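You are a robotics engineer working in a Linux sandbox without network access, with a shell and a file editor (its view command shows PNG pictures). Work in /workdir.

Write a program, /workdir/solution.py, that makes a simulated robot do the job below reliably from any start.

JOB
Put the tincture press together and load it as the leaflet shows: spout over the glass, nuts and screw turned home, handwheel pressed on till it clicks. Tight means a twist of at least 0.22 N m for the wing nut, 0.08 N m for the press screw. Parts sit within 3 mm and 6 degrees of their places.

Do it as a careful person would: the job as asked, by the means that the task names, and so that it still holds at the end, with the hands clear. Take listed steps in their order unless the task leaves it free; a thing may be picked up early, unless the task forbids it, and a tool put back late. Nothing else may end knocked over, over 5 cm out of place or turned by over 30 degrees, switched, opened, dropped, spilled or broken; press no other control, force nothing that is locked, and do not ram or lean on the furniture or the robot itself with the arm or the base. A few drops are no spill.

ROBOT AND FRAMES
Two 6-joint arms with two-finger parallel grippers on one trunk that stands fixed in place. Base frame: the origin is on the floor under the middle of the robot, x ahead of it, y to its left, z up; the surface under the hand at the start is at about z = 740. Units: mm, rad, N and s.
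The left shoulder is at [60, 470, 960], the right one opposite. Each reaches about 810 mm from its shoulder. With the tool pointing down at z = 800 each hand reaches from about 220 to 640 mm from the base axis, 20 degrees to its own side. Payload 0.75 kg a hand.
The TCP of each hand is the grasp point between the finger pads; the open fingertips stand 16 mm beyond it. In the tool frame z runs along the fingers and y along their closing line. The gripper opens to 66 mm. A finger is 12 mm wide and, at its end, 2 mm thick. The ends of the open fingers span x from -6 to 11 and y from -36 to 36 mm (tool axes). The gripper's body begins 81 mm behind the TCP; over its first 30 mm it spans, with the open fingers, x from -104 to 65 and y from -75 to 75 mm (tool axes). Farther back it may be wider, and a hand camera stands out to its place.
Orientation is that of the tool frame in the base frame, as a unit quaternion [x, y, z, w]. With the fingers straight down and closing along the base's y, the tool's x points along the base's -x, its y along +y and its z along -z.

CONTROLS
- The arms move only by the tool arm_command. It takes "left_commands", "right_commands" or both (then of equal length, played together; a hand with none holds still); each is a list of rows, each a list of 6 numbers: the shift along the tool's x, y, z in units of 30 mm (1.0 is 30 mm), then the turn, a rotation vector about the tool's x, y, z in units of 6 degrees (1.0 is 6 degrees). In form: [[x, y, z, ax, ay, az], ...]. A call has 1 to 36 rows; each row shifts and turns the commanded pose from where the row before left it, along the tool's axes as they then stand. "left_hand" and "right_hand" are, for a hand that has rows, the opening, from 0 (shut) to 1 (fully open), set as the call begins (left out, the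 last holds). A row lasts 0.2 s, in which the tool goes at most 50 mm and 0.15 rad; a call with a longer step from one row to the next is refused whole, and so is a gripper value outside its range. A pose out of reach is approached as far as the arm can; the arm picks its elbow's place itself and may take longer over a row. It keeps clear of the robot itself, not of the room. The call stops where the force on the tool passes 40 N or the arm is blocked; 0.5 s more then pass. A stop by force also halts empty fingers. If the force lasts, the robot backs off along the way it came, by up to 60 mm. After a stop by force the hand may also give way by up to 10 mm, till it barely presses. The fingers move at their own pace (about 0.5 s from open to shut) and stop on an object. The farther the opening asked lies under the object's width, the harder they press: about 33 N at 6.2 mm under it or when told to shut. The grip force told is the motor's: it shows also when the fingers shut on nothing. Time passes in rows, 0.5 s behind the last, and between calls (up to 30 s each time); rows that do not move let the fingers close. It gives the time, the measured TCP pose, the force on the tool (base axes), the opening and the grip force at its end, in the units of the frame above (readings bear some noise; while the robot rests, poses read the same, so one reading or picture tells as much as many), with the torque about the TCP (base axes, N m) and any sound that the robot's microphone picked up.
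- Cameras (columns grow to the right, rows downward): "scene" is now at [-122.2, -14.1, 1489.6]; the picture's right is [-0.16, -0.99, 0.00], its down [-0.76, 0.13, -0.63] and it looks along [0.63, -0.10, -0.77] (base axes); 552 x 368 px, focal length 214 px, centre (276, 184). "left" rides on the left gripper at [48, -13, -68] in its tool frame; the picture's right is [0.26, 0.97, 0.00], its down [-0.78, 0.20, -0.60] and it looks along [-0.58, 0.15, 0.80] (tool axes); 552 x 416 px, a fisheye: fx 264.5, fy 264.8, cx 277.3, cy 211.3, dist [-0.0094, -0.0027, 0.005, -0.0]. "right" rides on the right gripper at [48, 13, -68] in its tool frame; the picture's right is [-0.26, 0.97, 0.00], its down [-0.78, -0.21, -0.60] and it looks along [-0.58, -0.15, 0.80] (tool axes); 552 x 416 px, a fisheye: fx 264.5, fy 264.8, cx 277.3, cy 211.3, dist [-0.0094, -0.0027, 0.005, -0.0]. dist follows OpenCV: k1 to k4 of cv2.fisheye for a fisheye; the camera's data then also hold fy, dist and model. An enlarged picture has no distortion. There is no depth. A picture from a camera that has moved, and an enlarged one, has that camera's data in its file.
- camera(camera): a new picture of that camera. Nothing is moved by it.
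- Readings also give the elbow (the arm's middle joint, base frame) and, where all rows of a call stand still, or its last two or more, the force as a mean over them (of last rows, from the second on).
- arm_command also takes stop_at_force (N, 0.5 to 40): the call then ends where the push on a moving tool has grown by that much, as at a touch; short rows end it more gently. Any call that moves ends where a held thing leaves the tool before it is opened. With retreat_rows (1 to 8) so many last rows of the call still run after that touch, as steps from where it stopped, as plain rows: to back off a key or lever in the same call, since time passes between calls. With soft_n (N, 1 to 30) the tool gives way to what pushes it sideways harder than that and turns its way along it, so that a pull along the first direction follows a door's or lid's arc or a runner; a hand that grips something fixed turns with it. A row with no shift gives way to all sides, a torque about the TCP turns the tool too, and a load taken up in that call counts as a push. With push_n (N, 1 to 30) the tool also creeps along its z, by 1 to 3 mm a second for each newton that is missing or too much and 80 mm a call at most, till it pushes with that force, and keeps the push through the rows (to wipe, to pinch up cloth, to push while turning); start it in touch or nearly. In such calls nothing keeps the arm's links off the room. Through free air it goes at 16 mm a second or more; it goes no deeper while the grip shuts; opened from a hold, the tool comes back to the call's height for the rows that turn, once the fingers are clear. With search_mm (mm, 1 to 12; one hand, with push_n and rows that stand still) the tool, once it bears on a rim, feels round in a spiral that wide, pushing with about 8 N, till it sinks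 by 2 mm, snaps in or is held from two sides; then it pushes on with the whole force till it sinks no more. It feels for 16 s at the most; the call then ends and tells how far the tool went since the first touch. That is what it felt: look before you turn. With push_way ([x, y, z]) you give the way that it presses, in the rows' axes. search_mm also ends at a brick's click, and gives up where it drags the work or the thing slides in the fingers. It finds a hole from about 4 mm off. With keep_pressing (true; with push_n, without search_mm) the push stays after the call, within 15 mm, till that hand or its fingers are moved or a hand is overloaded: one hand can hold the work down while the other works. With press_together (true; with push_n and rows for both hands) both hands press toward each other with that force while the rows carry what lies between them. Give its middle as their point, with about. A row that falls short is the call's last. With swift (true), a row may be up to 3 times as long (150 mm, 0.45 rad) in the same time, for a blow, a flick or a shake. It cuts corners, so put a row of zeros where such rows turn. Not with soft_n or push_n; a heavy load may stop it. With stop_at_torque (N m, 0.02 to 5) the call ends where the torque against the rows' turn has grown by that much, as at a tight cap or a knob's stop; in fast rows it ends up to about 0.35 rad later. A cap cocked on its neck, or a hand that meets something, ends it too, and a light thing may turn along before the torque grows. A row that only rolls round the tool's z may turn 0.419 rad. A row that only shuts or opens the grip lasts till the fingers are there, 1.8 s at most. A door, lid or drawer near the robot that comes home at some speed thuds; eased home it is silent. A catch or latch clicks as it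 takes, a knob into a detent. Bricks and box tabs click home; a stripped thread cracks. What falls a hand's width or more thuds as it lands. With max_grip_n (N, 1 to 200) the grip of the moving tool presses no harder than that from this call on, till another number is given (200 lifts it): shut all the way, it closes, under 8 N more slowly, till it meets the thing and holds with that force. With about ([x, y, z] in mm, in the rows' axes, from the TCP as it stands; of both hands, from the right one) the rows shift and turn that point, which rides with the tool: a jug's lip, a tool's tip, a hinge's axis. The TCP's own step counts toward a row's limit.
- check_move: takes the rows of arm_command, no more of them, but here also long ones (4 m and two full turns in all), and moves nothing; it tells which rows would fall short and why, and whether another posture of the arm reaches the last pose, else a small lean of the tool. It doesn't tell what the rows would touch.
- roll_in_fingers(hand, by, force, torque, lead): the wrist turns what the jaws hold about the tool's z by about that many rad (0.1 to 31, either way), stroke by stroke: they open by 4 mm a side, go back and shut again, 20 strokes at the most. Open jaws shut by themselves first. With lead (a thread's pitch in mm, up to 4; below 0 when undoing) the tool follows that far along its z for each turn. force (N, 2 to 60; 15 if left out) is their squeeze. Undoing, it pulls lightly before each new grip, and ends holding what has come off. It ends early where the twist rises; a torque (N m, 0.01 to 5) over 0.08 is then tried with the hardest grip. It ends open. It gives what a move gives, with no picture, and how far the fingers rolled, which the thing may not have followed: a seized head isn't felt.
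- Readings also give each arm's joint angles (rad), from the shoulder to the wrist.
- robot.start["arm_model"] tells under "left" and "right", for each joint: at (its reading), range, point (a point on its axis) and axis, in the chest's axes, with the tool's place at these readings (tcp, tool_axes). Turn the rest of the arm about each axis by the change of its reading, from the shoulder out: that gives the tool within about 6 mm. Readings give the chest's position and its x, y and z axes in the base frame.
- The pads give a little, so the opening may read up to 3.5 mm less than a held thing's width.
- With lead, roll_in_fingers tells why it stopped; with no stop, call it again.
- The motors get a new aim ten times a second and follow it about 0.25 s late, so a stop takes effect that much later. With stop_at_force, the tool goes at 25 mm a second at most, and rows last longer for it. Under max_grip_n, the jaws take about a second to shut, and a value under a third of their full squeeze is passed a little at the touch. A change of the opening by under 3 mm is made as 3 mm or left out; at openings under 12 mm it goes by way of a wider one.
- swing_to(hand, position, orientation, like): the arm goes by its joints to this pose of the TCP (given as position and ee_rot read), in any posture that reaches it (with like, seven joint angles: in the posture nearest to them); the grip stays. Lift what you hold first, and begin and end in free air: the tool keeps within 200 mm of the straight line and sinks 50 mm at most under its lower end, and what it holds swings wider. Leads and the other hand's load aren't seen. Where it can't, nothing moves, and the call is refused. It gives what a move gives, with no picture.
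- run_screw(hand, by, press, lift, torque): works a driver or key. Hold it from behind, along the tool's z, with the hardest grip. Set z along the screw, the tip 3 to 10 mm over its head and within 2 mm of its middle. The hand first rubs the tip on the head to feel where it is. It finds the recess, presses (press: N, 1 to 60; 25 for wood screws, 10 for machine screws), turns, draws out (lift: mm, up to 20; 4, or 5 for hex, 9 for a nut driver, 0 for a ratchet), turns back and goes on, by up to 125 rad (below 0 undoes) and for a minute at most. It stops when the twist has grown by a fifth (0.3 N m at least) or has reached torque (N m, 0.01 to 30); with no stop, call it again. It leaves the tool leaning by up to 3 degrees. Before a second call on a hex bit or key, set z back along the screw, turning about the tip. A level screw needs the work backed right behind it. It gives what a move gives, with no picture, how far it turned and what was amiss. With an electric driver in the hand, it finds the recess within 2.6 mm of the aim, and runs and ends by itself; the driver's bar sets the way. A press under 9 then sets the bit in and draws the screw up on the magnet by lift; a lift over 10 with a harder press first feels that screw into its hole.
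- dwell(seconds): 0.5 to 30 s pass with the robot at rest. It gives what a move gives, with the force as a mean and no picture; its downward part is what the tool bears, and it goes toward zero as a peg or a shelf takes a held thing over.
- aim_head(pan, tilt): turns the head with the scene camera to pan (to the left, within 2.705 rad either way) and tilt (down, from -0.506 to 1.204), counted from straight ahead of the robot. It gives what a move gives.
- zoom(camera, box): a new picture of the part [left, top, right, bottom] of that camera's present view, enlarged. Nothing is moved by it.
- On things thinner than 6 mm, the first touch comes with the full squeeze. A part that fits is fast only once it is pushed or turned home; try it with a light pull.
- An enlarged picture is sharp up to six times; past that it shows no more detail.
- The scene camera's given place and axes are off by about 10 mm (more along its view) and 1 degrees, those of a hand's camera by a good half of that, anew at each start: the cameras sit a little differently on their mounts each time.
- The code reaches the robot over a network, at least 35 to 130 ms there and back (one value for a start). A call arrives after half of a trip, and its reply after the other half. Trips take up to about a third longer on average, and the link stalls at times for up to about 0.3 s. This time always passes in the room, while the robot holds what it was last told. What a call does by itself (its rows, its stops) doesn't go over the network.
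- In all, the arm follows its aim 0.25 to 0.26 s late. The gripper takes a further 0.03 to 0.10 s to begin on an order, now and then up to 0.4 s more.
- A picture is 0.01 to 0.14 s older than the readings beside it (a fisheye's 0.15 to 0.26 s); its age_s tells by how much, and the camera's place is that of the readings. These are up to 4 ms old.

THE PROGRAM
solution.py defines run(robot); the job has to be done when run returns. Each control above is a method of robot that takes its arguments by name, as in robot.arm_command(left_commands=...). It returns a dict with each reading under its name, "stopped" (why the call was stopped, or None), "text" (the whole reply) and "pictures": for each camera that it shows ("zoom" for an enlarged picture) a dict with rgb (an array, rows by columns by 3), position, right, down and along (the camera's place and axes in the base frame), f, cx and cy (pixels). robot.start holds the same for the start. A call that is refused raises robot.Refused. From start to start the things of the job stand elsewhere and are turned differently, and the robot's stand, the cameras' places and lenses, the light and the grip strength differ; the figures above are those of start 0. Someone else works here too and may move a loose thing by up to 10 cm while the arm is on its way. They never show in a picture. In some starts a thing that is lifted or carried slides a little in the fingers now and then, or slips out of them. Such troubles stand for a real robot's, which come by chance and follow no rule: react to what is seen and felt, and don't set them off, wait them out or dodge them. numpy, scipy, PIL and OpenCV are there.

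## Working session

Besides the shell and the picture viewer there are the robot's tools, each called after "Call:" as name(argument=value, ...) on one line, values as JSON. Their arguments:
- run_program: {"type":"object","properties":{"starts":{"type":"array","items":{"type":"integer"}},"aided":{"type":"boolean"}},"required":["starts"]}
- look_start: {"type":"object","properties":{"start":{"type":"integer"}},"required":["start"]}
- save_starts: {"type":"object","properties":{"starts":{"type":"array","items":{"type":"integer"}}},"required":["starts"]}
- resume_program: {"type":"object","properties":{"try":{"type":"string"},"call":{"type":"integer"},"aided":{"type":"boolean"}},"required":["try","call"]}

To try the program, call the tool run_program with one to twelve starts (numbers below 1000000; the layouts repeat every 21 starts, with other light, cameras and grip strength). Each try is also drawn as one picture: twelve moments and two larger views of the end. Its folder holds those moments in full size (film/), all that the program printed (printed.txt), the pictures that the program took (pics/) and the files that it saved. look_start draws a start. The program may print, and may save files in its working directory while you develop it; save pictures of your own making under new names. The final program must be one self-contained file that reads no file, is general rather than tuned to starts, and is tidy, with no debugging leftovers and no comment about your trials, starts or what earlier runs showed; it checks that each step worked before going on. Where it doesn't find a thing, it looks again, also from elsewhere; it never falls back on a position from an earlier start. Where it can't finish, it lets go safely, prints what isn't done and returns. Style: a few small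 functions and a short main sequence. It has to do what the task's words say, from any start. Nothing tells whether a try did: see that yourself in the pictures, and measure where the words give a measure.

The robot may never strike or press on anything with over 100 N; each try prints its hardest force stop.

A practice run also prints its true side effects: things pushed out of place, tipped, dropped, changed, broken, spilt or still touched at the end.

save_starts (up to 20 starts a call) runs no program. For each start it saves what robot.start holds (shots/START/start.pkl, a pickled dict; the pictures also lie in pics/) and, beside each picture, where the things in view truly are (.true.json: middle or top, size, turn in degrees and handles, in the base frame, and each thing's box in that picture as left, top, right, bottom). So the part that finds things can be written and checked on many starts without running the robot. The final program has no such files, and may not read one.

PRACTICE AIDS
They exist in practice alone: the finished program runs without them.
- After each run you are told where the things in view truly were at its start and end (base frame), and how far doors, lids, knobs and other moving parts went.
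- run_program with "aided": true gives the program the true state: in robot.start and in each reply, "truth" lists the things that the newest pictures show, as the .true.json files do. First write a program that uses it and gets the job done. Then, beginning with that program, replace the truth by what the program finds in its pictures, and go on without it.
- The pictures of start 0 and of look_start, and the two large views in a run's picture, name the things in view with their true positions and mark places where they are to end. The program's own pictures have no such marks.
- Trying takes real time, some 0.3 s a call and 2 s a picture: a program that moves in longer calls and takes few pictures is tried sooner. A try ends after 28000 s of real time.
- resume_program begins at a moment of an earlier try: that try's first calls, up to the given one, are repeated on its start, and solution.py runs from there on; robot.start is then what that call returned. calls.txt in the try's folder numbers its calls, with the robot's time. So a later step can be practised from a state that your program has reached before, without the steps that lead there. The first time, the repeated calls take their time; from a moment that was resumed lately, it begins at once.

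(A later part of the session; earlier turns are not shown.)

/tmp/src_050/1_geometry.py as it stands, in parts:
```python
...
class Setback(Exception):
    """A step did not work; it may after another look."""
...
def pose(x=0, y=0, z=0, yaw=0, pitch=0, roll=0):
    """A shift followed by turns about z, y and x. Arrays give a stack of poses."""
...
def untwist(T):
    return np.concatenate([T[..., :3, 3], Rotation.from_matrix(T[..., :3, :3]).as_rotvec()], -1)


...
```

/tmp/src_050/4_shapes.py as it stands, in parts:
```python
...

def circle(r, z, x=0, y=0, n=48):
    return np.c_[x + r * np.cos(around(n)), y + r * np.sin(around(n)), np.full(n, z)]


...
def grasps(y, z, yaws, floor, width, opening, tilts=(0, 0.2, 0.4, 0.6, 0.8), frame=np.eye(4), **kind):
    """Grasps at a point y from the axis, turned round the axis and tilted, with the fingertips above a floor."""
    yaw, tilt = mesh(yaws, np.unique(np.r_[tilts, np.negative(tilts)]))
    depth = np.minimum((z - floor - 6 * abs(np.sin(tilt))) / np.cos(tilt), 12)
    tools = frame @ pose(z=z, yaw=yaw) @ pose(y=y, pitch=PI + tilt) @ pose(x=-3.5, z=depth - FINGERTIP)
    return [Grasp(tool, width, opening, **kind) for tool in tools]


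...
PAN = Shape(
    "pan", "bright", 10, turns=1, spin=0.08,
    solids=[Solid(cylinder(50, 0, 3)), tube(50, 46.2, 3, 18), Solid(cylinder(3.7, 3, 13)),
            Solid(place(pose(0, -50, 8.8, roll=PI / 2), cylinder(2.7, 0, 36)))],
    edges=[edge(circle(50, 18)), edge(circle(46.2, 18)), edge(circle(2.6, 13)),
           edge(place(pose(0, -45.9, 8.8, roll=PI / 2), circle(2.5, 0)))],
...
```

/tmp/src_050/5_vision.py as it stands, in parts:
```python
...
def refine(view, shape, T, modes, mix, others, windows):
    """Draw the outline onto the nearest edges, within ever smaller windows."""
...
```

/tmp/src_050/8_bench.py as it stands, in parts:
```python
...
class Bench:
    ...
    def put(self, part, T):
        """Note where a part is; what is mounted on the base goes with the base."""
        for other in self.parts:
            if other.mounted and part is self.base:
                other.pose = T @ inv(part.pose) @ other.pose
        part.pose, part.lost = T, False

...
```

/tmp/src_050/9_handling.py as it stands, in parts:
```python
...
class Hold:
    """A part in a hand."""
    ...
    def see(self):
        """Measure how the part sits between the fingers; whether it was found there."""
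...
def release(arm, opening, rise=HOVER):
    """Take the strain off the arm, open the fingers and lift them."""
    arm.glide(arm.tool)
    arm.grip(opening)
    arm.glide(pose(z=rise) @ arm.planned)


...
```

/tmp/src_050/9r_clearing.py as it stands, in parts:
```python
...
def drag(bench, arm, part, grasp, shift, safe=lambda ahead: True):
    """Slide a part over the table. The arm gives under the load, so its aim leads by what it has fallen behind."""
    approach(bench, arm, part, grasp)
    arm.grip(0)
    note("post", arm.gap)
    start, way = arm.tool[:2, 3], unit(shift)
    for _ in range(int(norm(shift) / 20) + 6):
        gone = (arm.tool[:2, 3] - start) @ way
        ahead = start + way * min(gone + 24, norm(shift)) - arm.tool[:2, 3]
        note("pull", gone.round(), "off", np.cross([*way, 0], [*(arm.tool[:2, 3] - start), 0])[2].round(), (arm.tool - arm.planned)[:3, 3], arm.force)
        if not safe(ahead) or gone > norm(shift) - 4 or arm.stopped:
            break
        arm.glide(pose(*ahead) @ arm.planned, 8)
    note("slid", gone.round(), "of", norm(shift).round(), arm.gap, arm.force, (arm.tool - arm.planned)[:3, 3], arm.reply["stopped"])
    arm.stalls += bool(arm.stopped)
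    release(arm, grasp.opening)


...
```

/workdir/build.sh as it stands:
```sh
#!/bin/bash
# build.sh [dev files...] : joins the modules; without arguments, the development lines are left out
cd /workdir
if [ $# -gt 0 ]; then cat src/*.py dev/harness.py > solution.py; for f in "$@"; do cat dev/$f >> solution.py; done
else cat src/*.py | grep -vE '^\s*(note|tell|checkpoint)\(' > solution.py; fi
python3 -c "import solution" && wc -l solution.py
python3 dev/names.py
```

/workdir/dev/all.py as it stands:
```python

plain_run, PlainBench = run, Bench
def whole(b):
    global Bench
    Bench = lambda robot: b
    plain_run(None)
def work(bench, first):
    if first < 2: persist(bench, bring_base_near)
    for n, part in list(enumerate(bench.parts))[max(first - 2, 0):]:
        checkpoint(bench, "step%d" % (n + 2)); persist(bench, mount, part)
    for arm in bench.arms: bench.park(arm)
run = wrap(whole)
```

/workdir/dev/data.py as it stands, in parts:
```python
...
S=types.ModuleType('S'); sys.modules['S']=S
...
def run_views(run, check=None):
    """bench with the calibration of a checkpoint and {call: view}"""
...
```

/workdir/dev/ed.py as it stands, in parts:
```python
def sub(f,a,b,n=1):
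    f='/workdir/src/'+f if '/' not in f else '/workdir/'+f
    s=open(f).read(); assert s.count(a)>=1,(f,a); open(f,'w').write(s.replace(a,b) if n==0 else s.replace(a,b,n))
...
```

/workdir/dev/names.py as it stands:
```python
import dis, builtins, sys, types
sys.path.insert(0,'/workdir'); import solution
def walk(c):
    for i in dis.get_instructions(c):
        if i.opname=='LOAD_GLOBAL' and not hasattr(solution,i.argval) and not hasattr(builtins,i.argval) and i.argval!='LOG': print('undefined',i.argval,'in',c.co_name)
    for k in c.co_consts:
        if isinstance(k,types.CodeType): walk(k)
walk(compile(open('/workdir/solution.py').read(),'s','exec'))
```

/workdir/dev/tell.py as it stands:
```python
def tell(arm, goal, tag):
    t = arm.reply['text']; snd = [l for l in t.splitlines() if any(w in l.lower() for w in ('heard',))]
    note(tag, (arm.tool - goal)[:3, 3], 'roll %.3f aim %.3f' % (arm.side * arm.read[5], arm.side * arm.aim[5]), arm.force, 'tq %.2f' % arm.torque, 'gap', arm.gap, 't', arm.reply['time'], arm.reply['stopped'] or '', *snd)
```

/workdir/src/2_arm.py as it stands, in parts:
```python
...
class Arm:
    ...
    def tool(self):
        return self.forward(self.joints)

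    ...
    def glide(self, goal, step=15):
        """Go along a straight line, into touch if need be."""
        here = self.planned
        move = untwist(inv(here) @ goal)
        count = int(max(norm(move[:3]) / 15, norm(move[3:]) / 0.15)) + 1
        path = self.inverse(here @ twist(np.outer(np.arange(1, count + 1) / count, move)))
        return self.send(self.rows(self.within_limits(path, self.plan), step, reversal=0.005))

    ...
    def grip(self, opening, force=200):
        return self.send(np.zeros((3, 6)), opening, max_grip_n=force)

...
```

```bash
cd /workdir; cat dev/data.py | head -60; ./build.sh note.py tell.py all.py; cd dev; (time timeout 250 python3 t64.py 0.4 0.4) 2>&1 | tail -20; grep -E "plan pan|hand pan" ../runs/050_start260/notes.txt ../runs/050_start265/notes.txt | cut -c1-170
```

```text
import sys, pickle, json, glob, os, time
sys.path.insert(0,'/workdir')
import numpy as np, cv2
from PIL import Image
import types
S=types.ModuleType('S'); sys.modules['S']=S
exec(compile(''.join(open(f).read() for f in sorted(glob.glob('/workdir/src/*.py'))),'S','exec'),S.__dict__)
from S import *
np.set_printoptions(precision=2, suppress=True, linewidth=220)
def picture(f):
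    p=json.load(open(f.replace('.png','.json'))); p['rgb']=np.array(Image.open(f).convert('RGB')); return p
class Stub: pass
def load_run(run):
    """arms, views (with .file, .call) of a logged run"""
    log=pickle.load(open(run+'/log.pkl','rb')); r=Stub()
    if log[0][0]=='start': r.start=dict(log[0][2]); log=log[1:]
    else: r.start=pickle.load(open('/workdir/shots/%s/start.pkl'%run.split('start')[-1],'rb'))
    r.start['pictures']={h:picture(f'{run}/pics/000_{h}.png') for h in ('left','right')}
    arms={h:Arm(r,h) for h in ('left','right')}
    files=[f for f in sorted(glob.glob(run+'/pics/*.png'),key=lambda f:int(os.path.basename(f).split('_')[0])) if '/000_' not in f]; views=[]; k=0
    for i,(name,kw,out) in enumerate(log):
        if 'left_position' in out:
            for a in arms.values(): a.take(out)
        if name in('camera','zoom'):
            if kw['camera']!='scene':
                v=View(arms[kw['camera']],picture(files[k])); v.file=files[k]; v.call=i+1; v.truth=out.get('truth'); views.append(v)
            k+=1
    return arms,views,log
def truths(s):
    T=[]
    for c in ('scene','left','right'):
        for t in json.load(open(f'/workdir/shots/{s}/pics/000_{c}.true.json'))['things']:
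            if not any(u['name']==t['name'] and u['centre']==t['centre'] for u in T): T.append(t)
    return T
KEY={'base':'BASE','glass':'GLASS','pan':'PAN','disc':'DISC','sleeve':'SLEEVE','bundle':'BUNDLE','plate':'PLATE','crossbar':'BAR','nut':'NUT','screw':'SCREW','handwheel':'WHEEL','holder':'HOLDER'}
def true_pose(t):
    k=KEY.get(t['name'].split()[-1])
    if not k: return None,None
    sh=getattr(S,k); T=pose(*t['centre'][:2],TABLE,np.radians(t['yaw']))
    if k=='PAN': T=T@pose(y=18)
    if k=='NUT': T=T@LYING
    if k=='SCREW': T=T@pose(z=8)
    return sh,T
def overlay(v,items,scale=1.0,gamma=0.8):
    im=cv2.resize((255*v.rgb**gamma).astype(np.uint8),None,fx=scale,fy=scale,interpolation=cv2.INTER_CUBIC)
    for i,(sh,T) in enumerate(items):
        _,uv,_=v.outline(sh,T,[o for j,o in enumerate(items) if j!=i])
        for u in uv: cv2.circle(im,tuple(np.round(((u+.5)*scale-.5)*16).astype(int).tolist()),18,[(255,0,255),(0,255,0),(0,255,255),(255,255,0)][i%4],-1,cv2.LINE_AA,4)
    return im
def sheet(ims,cols,out='/workdir/pics/a.png'):
    h=max(i.shape[0] for i in ims); w=max(i.shape[1] for i in ims); R=-(-len(ims)//cols); o=np.zeros((R*h,cols*w,3),np.uint8)
    for k,i in enumerate(ims):
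        if i.ndim==2: i=np.dstack([i]*3)
        o[k//cols*h:k//cols*h+i.shape[0],k%cols*w:k%cols*w+i.shape[1]]=i
    Image.fromarray(o).save(out)
STARTS=[0,2,3,4,5,7,9,11,13,14,15,17]
S.pickle=pickle; exec(open('/workdir/dev/note.py').read(),S.__dict__); DEG=S.DEG
def load_bench(run, check=None):
    whole=pickle.load(open('/workdir/runs/%s/state.pkl'%run,'rb')); st=whole['checks'][check] if check else whole
    r=Stub(); r.start=whole['origin']; b=Bench(r); S.restore(b,st)
2061 solution.py
  File "/workdir/dev/t64.py", line 20
    best=max(((fit(v,PAN,v.tool@inv(g.tool),IN_HAND,axes=v.tool@pose(z=8))[1],k) for k,g in enumerate(PAN.grasps) if abs(g.tool[2,2]+np.cos(float(sys.argv[1+(run[-1]=='5')])))<.01 and k%1==0 and abs(heading(g.tool)%(PI))<9 and k in np.flatnonzero([True]*len(PAN.grasps))[::1] and abs(g.tool[1,3]+44)<6)),default=None)
                                                                                                                                                                                                                                                                                                                            ^
SyntaxError: unmatched ')'

real	0m0.066s
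user	0m0.049s
sys	0m0.008s
../runs/050_start260/notes.txt:69 plan pan left [564.1 224.1] goal [538. 282. 740.] cost 0+0+2 tilt 0.00
../runs/050_start260/notes.txt:80 hand pan 0.81 gap 1.9 [-1.4 -0.1 -0.2  0.4 -0.5  3.7]
../runs/050_start260/notes.txt:82 hand pan 0.90 gap 1.9 [-1.3 -0.  -0.1  0.3 -0.5  3.6]
../runs/050_start260/notes.txt:430 plan pan left [538.3 282.6] goal [327.9  89.5 796.3] cost 0+7+0 tilt 0.00
../runs/050_start260/notes.txt:441 hand pan 0.70 gap 3.0 [ 2.9  0.3 -1.3  0.2  0.3 -4.8]
../runs/050_start260/notes.txt:444 hand pan 0.59 gap 2.7 [ 10.9  -0.1  -1.1   0.4  -1.8 -11.2]
../runs/050_start260/notes.txt:447 hand pan 0.68 gap 2.7 [ 5.1  0.2 -0.2  0.5  0.  -9.1]
../runs/050_start260/notes.txt:461 plan pan left [547.2 282.1] goal [327.9  89.5 796.3] cost 13+7+0 tilt 0.40
../runs/050_start260/notes.txt:474 hand pan 0.90 gap 3.4 [ 2.8  0.7 -1.3  1.2 -0.3 -2.1]
../runs/050_start260/notes.txt:476 hand pan 0.91 gap 3.4 [ 4.   1.  -0.6  1.9  0.1 -3.9]
../runs/050_start260/notes.txt:480 hand pan 0.92 gap 3.4 [ 6.   1.  -0.1  2.6 -0.  -6.2]
../runs/050_start260/notes.txt:483 hand pan 0.90 gap 3.4 [ 6.8  0.9  0.1  2.7 -0.3 -7.2]
../runs/050_start260/notes.txt:502 plan pan left [327.6  90.6] goal [327.9  90.9 796.9] cost 8+10+0 tilt 0.59
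../runs/050_start260/notes.txt:514 hand pan 0.64 gap 3.4 [-1.1  0.3  0.1  1.   0.6  2.5]
../runs/050_start260/notes.txt:516 hand pan 0.63 gap 3.4 [-1.2  0.2  0.3  1.2  0.6  2.5]
../runs/050_start260/notes.txt:519 hand pan 0.59 gap 3.4 [-1.2  0.2  0.6  1.4  0.9  2.6]
../runs/050_start265/notes.txt:454 plan pan left [617.1 430.3] goal [351.1 100.3 796.3] cost 11+8+0 tilt 0.40
../runs/050_start265/notes.txt:468 hand pan 0.96 gap 3.3 [ 0.5  0.4  1.   1.  -0.1 -2.1]
../runs/050_start265/notes.txt:471 hand pan 0.94 gap 3.3 [ 2.   0.3  1.8  1.4 -0.4 -4.1]
../runs/050_start265/notes.txt:477 hand pan 0.93 gap 3.3 [ 3.9  0.5  2.6  2.2 -0.3 -6.5]
../runs/050_start265/notes.txt:483 hand pan 0.93 gap 3.3 [ 6.4  0.4  3.4  3.1 -0.4 -9.5]
../runs/050_start265/notes.txt:486 hand pan 0.97 gap 3.3 [  7.9   0.4   3.8   3.8  -0.3 -11.3]
../runs/050_start265/notes.txt:506 plan pan right [349.3 100.5] goal [349.5 101.  796.9] cost 12+8+0 tilt 0.60
../runs/050_start265/notes.txt:518 hand pan 0.77 gap 2.2 [-1.7 -1.3 -0.8 -1.   0.8  1.7]
../runs/050_start265/notes.txt:520 hand pan 0.70 gap 2.2 [-2.8 -2.2 -1.  -1.4  2.1  1.4]
../runs/050_start265/notes.txt:526 hand pan 0.74 gap 2.2 [-3.8 -2.7 -1.1 -1.6  3.2  1.1]
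../runs/050_start265/notes.txt:529 hand pan 0.78 gap 2.2 [-4.7 -3.6 -1.3 -2.1  4.4  0.7]
../runs/050_start265/notes.txt:532 hand pan 0.70 gap 2.2 [-5.8 -4.6 -2.9 -3.1  6.3 -0.2]
../runs/050_start265/notes.txt:556 plan pan left [360.1 111.5] goal [351.1  99.7 795.9] cost 16+3+0 tilt 0.03
../runs/050_start265/notes.txt:565 hand pan 0.70 gap 3.0 [-0.9 -0.2  1.8 -0.7  1.6  1.9]
../runs/050_start265/notes.txt:567 hand pan 0.84 gap 3.0 [-0.8 -0.2  2.5 -0.5  1.7  1.8]
../runs/050_start265/notes.txt:570 hand pan 0.77 gap 3.0 [-0.8 -0.4  3.  -0.4  1.5  1.8]
```

```bash
cd /workdir/dev; sed -n 60,90p data.py; cat > t79.py <<'E'
from data import *
S.note=lambda *a:None
for run,calls in (('050_start260',[474,476,480,483]),('050_start265',[468,471,477,483,486]),('050_start265',[518,520,526,529,532])):
    b,get=run_views(run); v=get(calls[0]); arm=v.arm; tilt=0.6 if calls[0]==518 else 0.4
    f='/tmp/g%s_%d.txt'%(run,calls[0])
    if not os.path.exists(f):
        c=[k for k,g in enumerate(PAN.grasps) if abs(g.tool[2,2]+np.cos(tilt))<.01]
        sc=[S.refine(v,PAN,v.tool@inv(PAN.grasps[k].tool),np.diag([2,1,2,.02,.02,.02]),np.zeros(6),(),(3,2,1.5,1,.6))[1] for k in c]
        print([(c[i],round(sc[i],2)) for i in np.argsort(sc)[::-1][:8]])
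        open(f,'w').write(str(c[int(np.argmax(sc))]))
    g=PAN.grasps[int(open(f).read())]; part=b.parts[1]; out=[]
    part.pose=v.tool@inv(g.tool); v=get(calls[0]); h=Hold(arm,part,g); h.in_tool=inv(g.tool)
    for c in calls:
        v=get(c); arm.look=lambda *a:v; h.see(); out.append(untwist(h.in_tool@g.tool)*DEG)
    print(run); print(np.array(out))
E
time python3 t79.py; sed -i 's/def circle(r, z, x=0, y=0, n=48):/def circle(r, z, x=0, y=0, n=720):/' ../src/4_shapes.py; time python3 t79.py; grep -n "circle(" ../src/*.py | grep -v "edge(" | cut -c1-170
```

```text
    r=Stub(); r.start=whole['origin']; b=Bench(r); S.restore(b,st)
    for a in b.arms: a.read=a.plan
    return b
def true_bench(s):
    r=Stub(); r.start=pickle.load(open('/workdir/shots/%s/start.pkl'%s,'rb')); b=Bench(r)
    for t in truths(s):
        sh,T=true_pose(t)
        for p in b.everything:
            if p.shape is sh and p.lost: b.put(p,T); break
    if b.holder.lost and not b.screw.lost: b.put(b.holder,b.screw.pose@pose(z=-8))
    if b.screw.lost and not b.holder.lost: b.put(b.screw,b.holder.pose@pose(z=8))
    m=min(p.corners[:,0].min() for p in b.everything if not p.lost)
    b.inside=np.float32(MAP_X-max(e for e in (170,206,256,264) if e<=m+(4 if e<260 else -25))); b.mark_out()
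    return b
S.note=lambda *a: print(*[np.round(x,1) if isinstance(x,np.ndarray) else x for x in a]); S.checkpoint=lambda *a: None
def run_views(run, check=None):
    """bench with the calibration of a checkpoint and {call: view}"""
    b=load_bench(run,check); R='/workdir/runs/'+run; log=pickle.load(open(R+'/log.pkl','rb')); off=pickle.load(open(R+'/state.pkl','rb'))['call']-(len(log)-1)
    files=iter(f for f in sorted(glob.glob(R+'/pics/*.png'),key=lambda f:int(os.path.basename(f).split('_')[0])) if '/000_' not in f); todo={}; last=log[0][2]
    for i,(name,kw,out) in enumerate(log):
        if 'left_position' in out: last=out
        if name in('camera','zoom'): todo[i+off]=(kw['camera'],next(files),last)
    def get(c):
        cam,f,state=todo[c]; a=b.arms[cam=='right']; a.take(state); return View(a,picture(f))
    get.calls=list(todo); return b,get
[(105, np.float64(0.72)), (96, np.float64(0.69)), (132, np.float64(0.68)), (123, np.float64(0.59)), (78, np.float64(0.55)), (141, np.float64(0.54)), (114, np.float64(0.54)), (69, np.float64(0.53))]
050_start260
[[ 3.19  0.69 -0.72  1.61 -0.37 -2.52]
 [ 5.22  1.12  0.1   2.68  0.19 -5.43]
 [ 6.85  1.08  0.53  3.19  0.08 -7.3 ]
 [ 7.5   1.01  0.51  3.21 -0.11 -8.05]]
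[(132, np.float64(0.93)), (114, np.float64(0.93)), (96, np.float64(0.93)), (123, np.float64(0.91)), (141, np.float64(0.91)), (105, np.float64(0.91)), (24, np.float64(0.69)), (159, np.float64(0.68))]
050_start265
[[  0.58   0.33   0.99   0.96  -0.26  -2.14]
 [  1.45   0.2    1.49   1.04  -0.42  -3.38]
 [  3.35   0.54   2.47   2.06  -0.11  -5.9 ]
 [  5.48   0.54   3.31   2.97  -0.07  -8.54]
 [  7.13   0.49   3.77   3.64  -0.16 -10.41]]
[(322, np.float64(0.3)), (331, np.float64(0.29)), (313, np.float64(0.29)), (304, np.float64(0.29)), (295, np.float64(0.28)), (286, np.float64(0.26)), (340, np.float64(0.26)), (277, np.float64(0.25))]
050_start265
[[-1.47 -1.16 -0.12 -1.   -0.42  1.15]
 [-2.76 -1.79 -0.63 -0.89  0.24  0.25]
 [-3.34 -2.15 -0.7  -0.84  0.18 -0.37]
 [-5.51 -2.66 -1.61 -0.37  0.86 -2.49]
 [-3.93 -1.36 -1.35 -0.89 -0.03 -1.93]]
050_start260
[[ 1.25  0.3  -1.57  0.54 -0.56 -0.25]
 [ 1.22  0.55 -1.69  0.48 -0.08 -0.64]
 [ 1.49  0.51 -1.88  0.32 -0.02 -1.  ]
 [ 1.68  0.44 -2.06  0.12 -0.17 -1.2 ]]
050_start265
[[-0.93  0.02  0.42  0.16 -0.36 -0.4 ]
 [-0.6  -0.21  0.73 -0.08 -0.66 -0.94]
 [-0.34 -0.07  0.75 -0.08 -0.52 -1.41]
 [-0.07 -0.15  0.76 -0.2  -0.61 -1.74]
 [ 0.12 -0.04  0.83 -0.01 -0.41 -2.08]]
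050_start265
[[-2.12 -1.06 -0.41 -0.58 -0.32  0.52]
 [-2.66 -1.79 -0.34 -1.08  0.32  0.49]
 [-2.75 -2.2  -0.   -1.45  0.42  0.52]
 [-3.29 -3.13  0.07 -2.17  1.07  0.32]
 [-3.88 -3.93 -0.92 -3.56  2.86  0.09]]
../src/4_shapes.py:3:def circle(r, z, x=0, y=0, n=720):
../src/4_shapes.py:16:    return prism(circle(r, z0, x, y, 20), z1)
../src/4_shapes.py:146:HEXAGON = place(pose(yaw=PI / 6), circle(12.7, 102, n=6))
../src/5_vision.py:55:                for c, s in np.float32(circle(1, 0, n=16)[:8, :2])]
../src/6_room.py:43:FOREARM_POINTS = np.vstack([circle(42, z, n=8) for z in range(60, 320, 25)])
../src/7_finding.py:24:    mask = cv2.circle(np.zeros(view.size[::-1], np.float32), view.centre.astype(int).tolist(), 258, 1, -1)
../src/7_finding.py:56:    points = np.vstack([circle(r, BUNDLE.height, n=r) for r in (8, 14, 19)])
real	0m15.851s
user	0m12.166s
sys	0m0.331s

real	0m5.838s
user	0m5.592s
sys	0m0.226s
```

```bash
cd /workdir/dev; cat allplans.sh; python3 - <<'E'
from ed import *
sub('6_room.py',"FOREARM_POINTS = np.vstack([circle(42, z, n=8) for z in range(60, 320, 25)])",
"FOREARM_POINTS = np.vstack([circle(37, z, n=16)[np.r_[-4:5]] for z in (60, 90, 120, *range(144, 320, 14))])")
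sub('9r_clearing.py',"""        arm.grip(0)
        arm.glide(pose(z=2) @ end @ pinches[g].tool, 6)
        bench.put(bar, end)
        release(arm, pinches[g].opening)
""","""        arm.grip(0)
        if abs(arm.gap - pinches[g].width) > 6:
            raise Setback("the fingers have missed the crossbar's bushing")
        arm.glide(pose(z=2) @ end @ pinches[g].tool, 6)
        bench.put(bar, end)
        release(arm, pinches[g].opening)
""")
E
ls ../shots | sort -n | tr '\n' ' '; cd ..; ./nn.sh 050_start265 | head -40
```

```text
#!/bin/bash
cd /workdir/dev; (python3 t27.py 0 1 2 3 4 5 6 7 8 9 > /tmp/o1 2>&1 &  python3 t27.py 10 11 12 13 14 15 16 17 18 19 20 > /tmp/o2 2>&1; wait); cat /tmp/o1 /tmp/o2 | sed "s/\[\] //g; s/\['slide//; s/'\]//; s/\. / /g; s/  */ /g; s/aside/as/; s/carries/car/; s/slides/sl/" | cut -c1-170
0 1 2 3 4 5 6 7 8 9 10 11 12 13 14 15 16 17 18 19 20 73 slide 314 ('r', '108+15', [-172.0, -41.0]) [366.3  84.8] turn -46 short -6
73 plan draw left [641.9 119.3] [642.7 199.3] turn 0.75 cost 73 later 52 now inf
89 SETBACK the crossbar is not where it was 
102 slide 313 ('r', '108+15', [-172.0, -41.0]) [366.3  84.8] turn -46 short -6
102 plan draw left [640.7 121.1] [641.4 241.1] turn 0.75 cost 98 later 19 now inf
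117 SETBACK the crossbar is not where it was 
130 slide 313 ('r', '108+15', [-172.0, -41.0]) [366.3  84.8] turn -46 short -6
130 plan draw left [641.8 124.6] [642.  244.6] turn 0.50 cost 40 later 18 now inf
144 SETBACK the crossbar is not where it was 
158 slide 315 ('r', '108+15', [-172.0, -41.0]) [366.3  84.8] turn -46 short -6
158 plan draw left [654.9 125.1] [654.9 125.1] turn 0.00 cost inf later inf now inf
158 plan wing nut right [388.6 -39.9] goal [ 346.  -128.   743.3] cost 21+24+9 tilt 0.30
179 plan holder [-18.  -31.2] 35.17624461201374 inf
179 plan press screw right [562.2 -87.6] goal [ 544.2 -118.8  744.8] cost 8+5+0 tilt 0.40
188 post 20.7
190 slid 35.0 of 36.0 20.7 [ 9.5  9.  -3. ] [-2.7  2.3 -1.3] None
195 plan wing nut right [525.2   2.6]  [370.  -44.  743.3] cost 30+29+40 tilt 0.45
205 SETBACK the wing nut has slid in the hand 
220 slide 284 ('r', '108+15', [-172.0, -41.0]) [366.3  84.8] turn -46 short -6
220 plan draw left [654.9 125.1] [654.9 125.1] turn 0.00 cost inf later inf now inf
220 plan wing nut left [432.6 -43.5] goal [478. 420. 740.] cost 13+13+6 tilt 0.39
253 post 13.7
272 slid 180.0 of 177.0 13.7 [14.1 11.2 -5.7] [ 38.9 -14.1  -0.9] None
278 SLID [-7.5  7.3 -0.8 -0.  -0.1 -6.2] short 5 margin 4.0
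278 slide 218 ('l', '63+7', [-44.0, 76.0]) [355.2 126.3] turn -29 short -9
278 plan draw left [654.9 125.1] [553.  188.4] turn -0.50 cost 23 later 14 now inf
300 plan crossbar left [552.4 190.3] goal [550. 210. 740.] cost 4+0+0 tilt 0.01
320 plan wing nut right [ 344.8 -127.7] goal [340.  -86.  741.7] cost 0+4+11 tilt 0.00
348 post 13.7
357 slid 88.0 of 88.0 13.7 [ -3.9 -17.   -4.8] [-25.9 -21.6   1.4] None
362 SLID [ 4.  -0.2  0.1 -0.  -0.   1.2] short -10 margin 6.0
376 plan glass left [462.7 501.6] goal [349.  184.6 748. ] cost 0+3+0 tilt 0.01
379 SETBACK the glass is not where it was 
392 plan glass left [507.4 584.9] goal [349.  184.6 748. ] cost 16+16+0 tilt 0.61
406 SETBACK the left arm is at the end of its reach 
419 plan glass left [519.1 499.1] goal [350.  183.7 748.6] cost 0+3+0 tilt 0.02
454 plan pan left [617.1 430.3] goal [351.1 100.3 796.3] cost 11+8+0 tilt 0.40
497 SETBACK the pan did not go into its place 
506 plan pan right [349.3 100.5] goal [349.5 101.  796.9] cost 12+8+0 tilt 0.60
539 search [5.  5.7 0.5] [4.4 7.  7.8] : [5.2, 3.1, -2.9]
```

```bash
cd /workdir/dev; cat /tmp/o1 /tmp/o2 | sed "s/\[\] //g; s/\['slide//; s/'\]//; s/\. / /g; s/  */ /g; s/aside/as/; s/carries/car/; s/slides/sl/" | cut -c1-140; time timeout 500 ./allplans.sh | cut -c1-140
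```

```text
048_start211 63 lean 0.00 [0.82 0.97 0.53 0.62] [0 0 0.58 0.67]
048_start213 72 lean 0.00 [0.74 0.91 0.33 0.32] [0 0 0.5 0.42]
048_start216 66 lean 0.00 [0.68 0.7 0.41 0.34] [0 0 0.42 0.58]
048_start220 72 lean 0.00 [0.79 0.99 0.64 0.39] [0 0 0.42 0.5 ]
048_start221 58 lean 0.00 [0.75 0.97 0.67 0.47] [0 0 0.58 0.42]
048_start224 58 lean 0.00 [0.73 0.96 0.52 0.61] [0 0 0.42 0.58]
048_start225 74 lean 0.01 [0.77 0.95 0.28 0.7 ] [0 0 0.5 0.5]
048_start227 62 lean 0.00 [0.76 0.96 0.26 0.32] [0 0 0.5 0.42]
048_start228 60 lean 0.00 [0.71 0.99 0.55 0.62] [0 0 0.42 0.42]
048_start229 57 lean 0.00 [0.72 0.96 0.38 0.17] [0 0 0.42 0.5 ]
045_start76 612 lean 3.14 [0.47 1 0.65 0.57] [1 1 1 1.]
045_start76 634 lean 3.14 [0.44 0.98 0.29 0.26] [1 1 1 1.]
045_start76 673 lean 3.14 [0.46 1 0.27 0.31] [1 1 1 1.]
[ 654.61 -195.15 737.67]
[ 642.73 -198.84 957.94]
040_start58 157 lean 1.57 [0.19 0.43 0.91 0.64] [0.67 0.67 1 1 ]
[ 653.91 -263.29 942.75]
040_start58 164 lean 1.57 [0.22 0.5 0.97 0.57] [0.83 0.67 1 1 ]
045_start121 65 lean 0.00 [0.72 0.77 0.41 0.29] [0 0 0.58 0.58]
045_start72 71 lean 0.00 [0.67 0.96 0.29 0.4 ] [0 0.17 0.08 0.42]
045_start75 60 lean 0.00 [0.77 1 0.34 0.39] [0 0 0.42 0.5 ]
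045_start76 58 lean 0.00 [0.7 0.92 0.49 0.25] [0 0 0.5 0.33]
045_start83 65 lean 0.00 [0.73 0.92 0.18 0.36] [0 0 0.5 0.33]
045_start86 73 lean 0.00 [0.63 0.96 0.5 0.31] [0 0 0.58 0.58]
045_start88 58 lean 0.00 [0.71 0.92 0.29 0.23] [0 0 0.58 0.58]
045_start89 68 lean 0.00 [0.82 0.99 0.67 0.54] [0 0 0.58 0.58]
045_start91 59 lean 0.00 [0.67 0.81 0.41 0.38] [0 0 0.42 0.58]
045_start92 64 lean 0.00 [0.72 0.87 0.43 0.37] [0 0 0.67 0.42]
043_start100 67 lean 0.00 [0.77 0.99 0.5 0.57] [0 0 0.58 0.58]
043_start56 58 lean 0.00 [0.76 0.95 0.49 0.3 ] [0 0 0.42 0 ]
043_start61 59 lean 0.00 [0.85 0.94 0.41 0.39] [0 0 0.58 0.5 ]
043_start63 60 none [0.53 0.75 0.46 0.25] [0 0 0.42 0.33]
043_start65 70 lean 0.00 [0.83 0.95 0.37 0.29] [0 0 0.5 0.42]
043_start67 60 lean 0.00 [0.79 0.94 0.2 0.65] [0 0 0.5 0.58]
043_start68 68 lean 0.00 [0.75 0.92 0.52 0.69] [0 0 0.58 0.58]
043_start69 67 lean 0.00 [0.65 0.86 0.58 0.31] [0 0 0.42 0.33]
043_start70 61 lean 0.00 [0.66 0.91 0.58 0.31] [0 0 0.5 0.42]
043_start71 66 lean 0.00 [0.7 0.87 0.5 0.4 ] [0 0 0.42 0.58]
real	8m20.012s
user	0m0.014s
sys	0m0.000s
```

```bash
cat /tmp/o1 /tmp/o2 | sed "s/\[\] //g; s/\['slide//; s/'\]//; s/\. / /g; s/  */ /g; s/aside/as/; s/carries/car/; s/slides/sl/" | cut -c1-170; ps aux | grep t27 | head; nproc; uptime
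```

```text
0 ok 84+8s as 4 car 11 sl 2 ["slide 62 ('r', '38+7', [-120.0, -90.0]) [339 -43.] turn -47 short -27"]
1 ok 71+9s as 8 car 11 sl 2 ["slide 45 ('l', '38+7', [-77.0, 32.0]) [321 -37.] turn 27 short -31"]
2 ok 81+9s as 4 car 11 sl 2 ["slide 149 ('r', '52+11', [-139.0, -68.0]) [364 36.] turn -50 short -9"]
3 ok 94+10s as 5 car 11 sl 2 ["slide 43 ('r', '36+7', [-107.0, -75.0]) [320 37.] turn -41 short -31"]
4 ok 46+11s as 8 car 12 sl 1 ['plan holder [-31 18.] 14.599999999999998 inf ["slide 232 ('l', '57+16', [-239.0, 88.0]) [361 111.] turn -78 short -13"]
10 ok 184+9s as 5 car 11 sl 2 ["slide 77 ('r', '54+9', [-142.0, -92.0]) [273 35.] turn -54 short -28"]
11 ok 55+12s as 4 car 11 sl 1 ["slide 156 ('r', '44+10', [-216.0, -83.0]) [ 379 -113.] turn 71 short -40"]
12 ok 88+6s as 5 car 11 sl 3 ["slide 139 ('r', '101+10', [-174.0, -113.0]) [349 -46.] turn -65 short -26"]
13 the fingers have missed the crossbar's bushing 52+0s as 7 car 0 sl 1 ['plan holder [-18 -31.] 32.196460042909294 inf ["slide 265 ('l', '99+8', [-100.0, 100.0]) [370 11
14 ok 18+7s as 3 car 11 sl 0 []
15 ok 57+6s as 6 car 11 sl 1 ["slide 233 ('r', '57+17', [-311.0, -128.0]) [ 338 -138.] turn 93 short -34"]
agent      935  0.0  0.0   4320  2684 ?        S    11:24   0:00 grep t27
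2
 11:24:26 up 18:45,  0 users,  load average: 1.70, 1.64, 1.11
```

```bash
cd /workdir; ./build.sh note.py tell.py all.py; rm -rf /tmp/src_053; cp -r src /tmp/src_053; df -h /workdir | tail -1
```

```text
2063 solution.py
/dev/vda        252G   13G   69G  15% /
```

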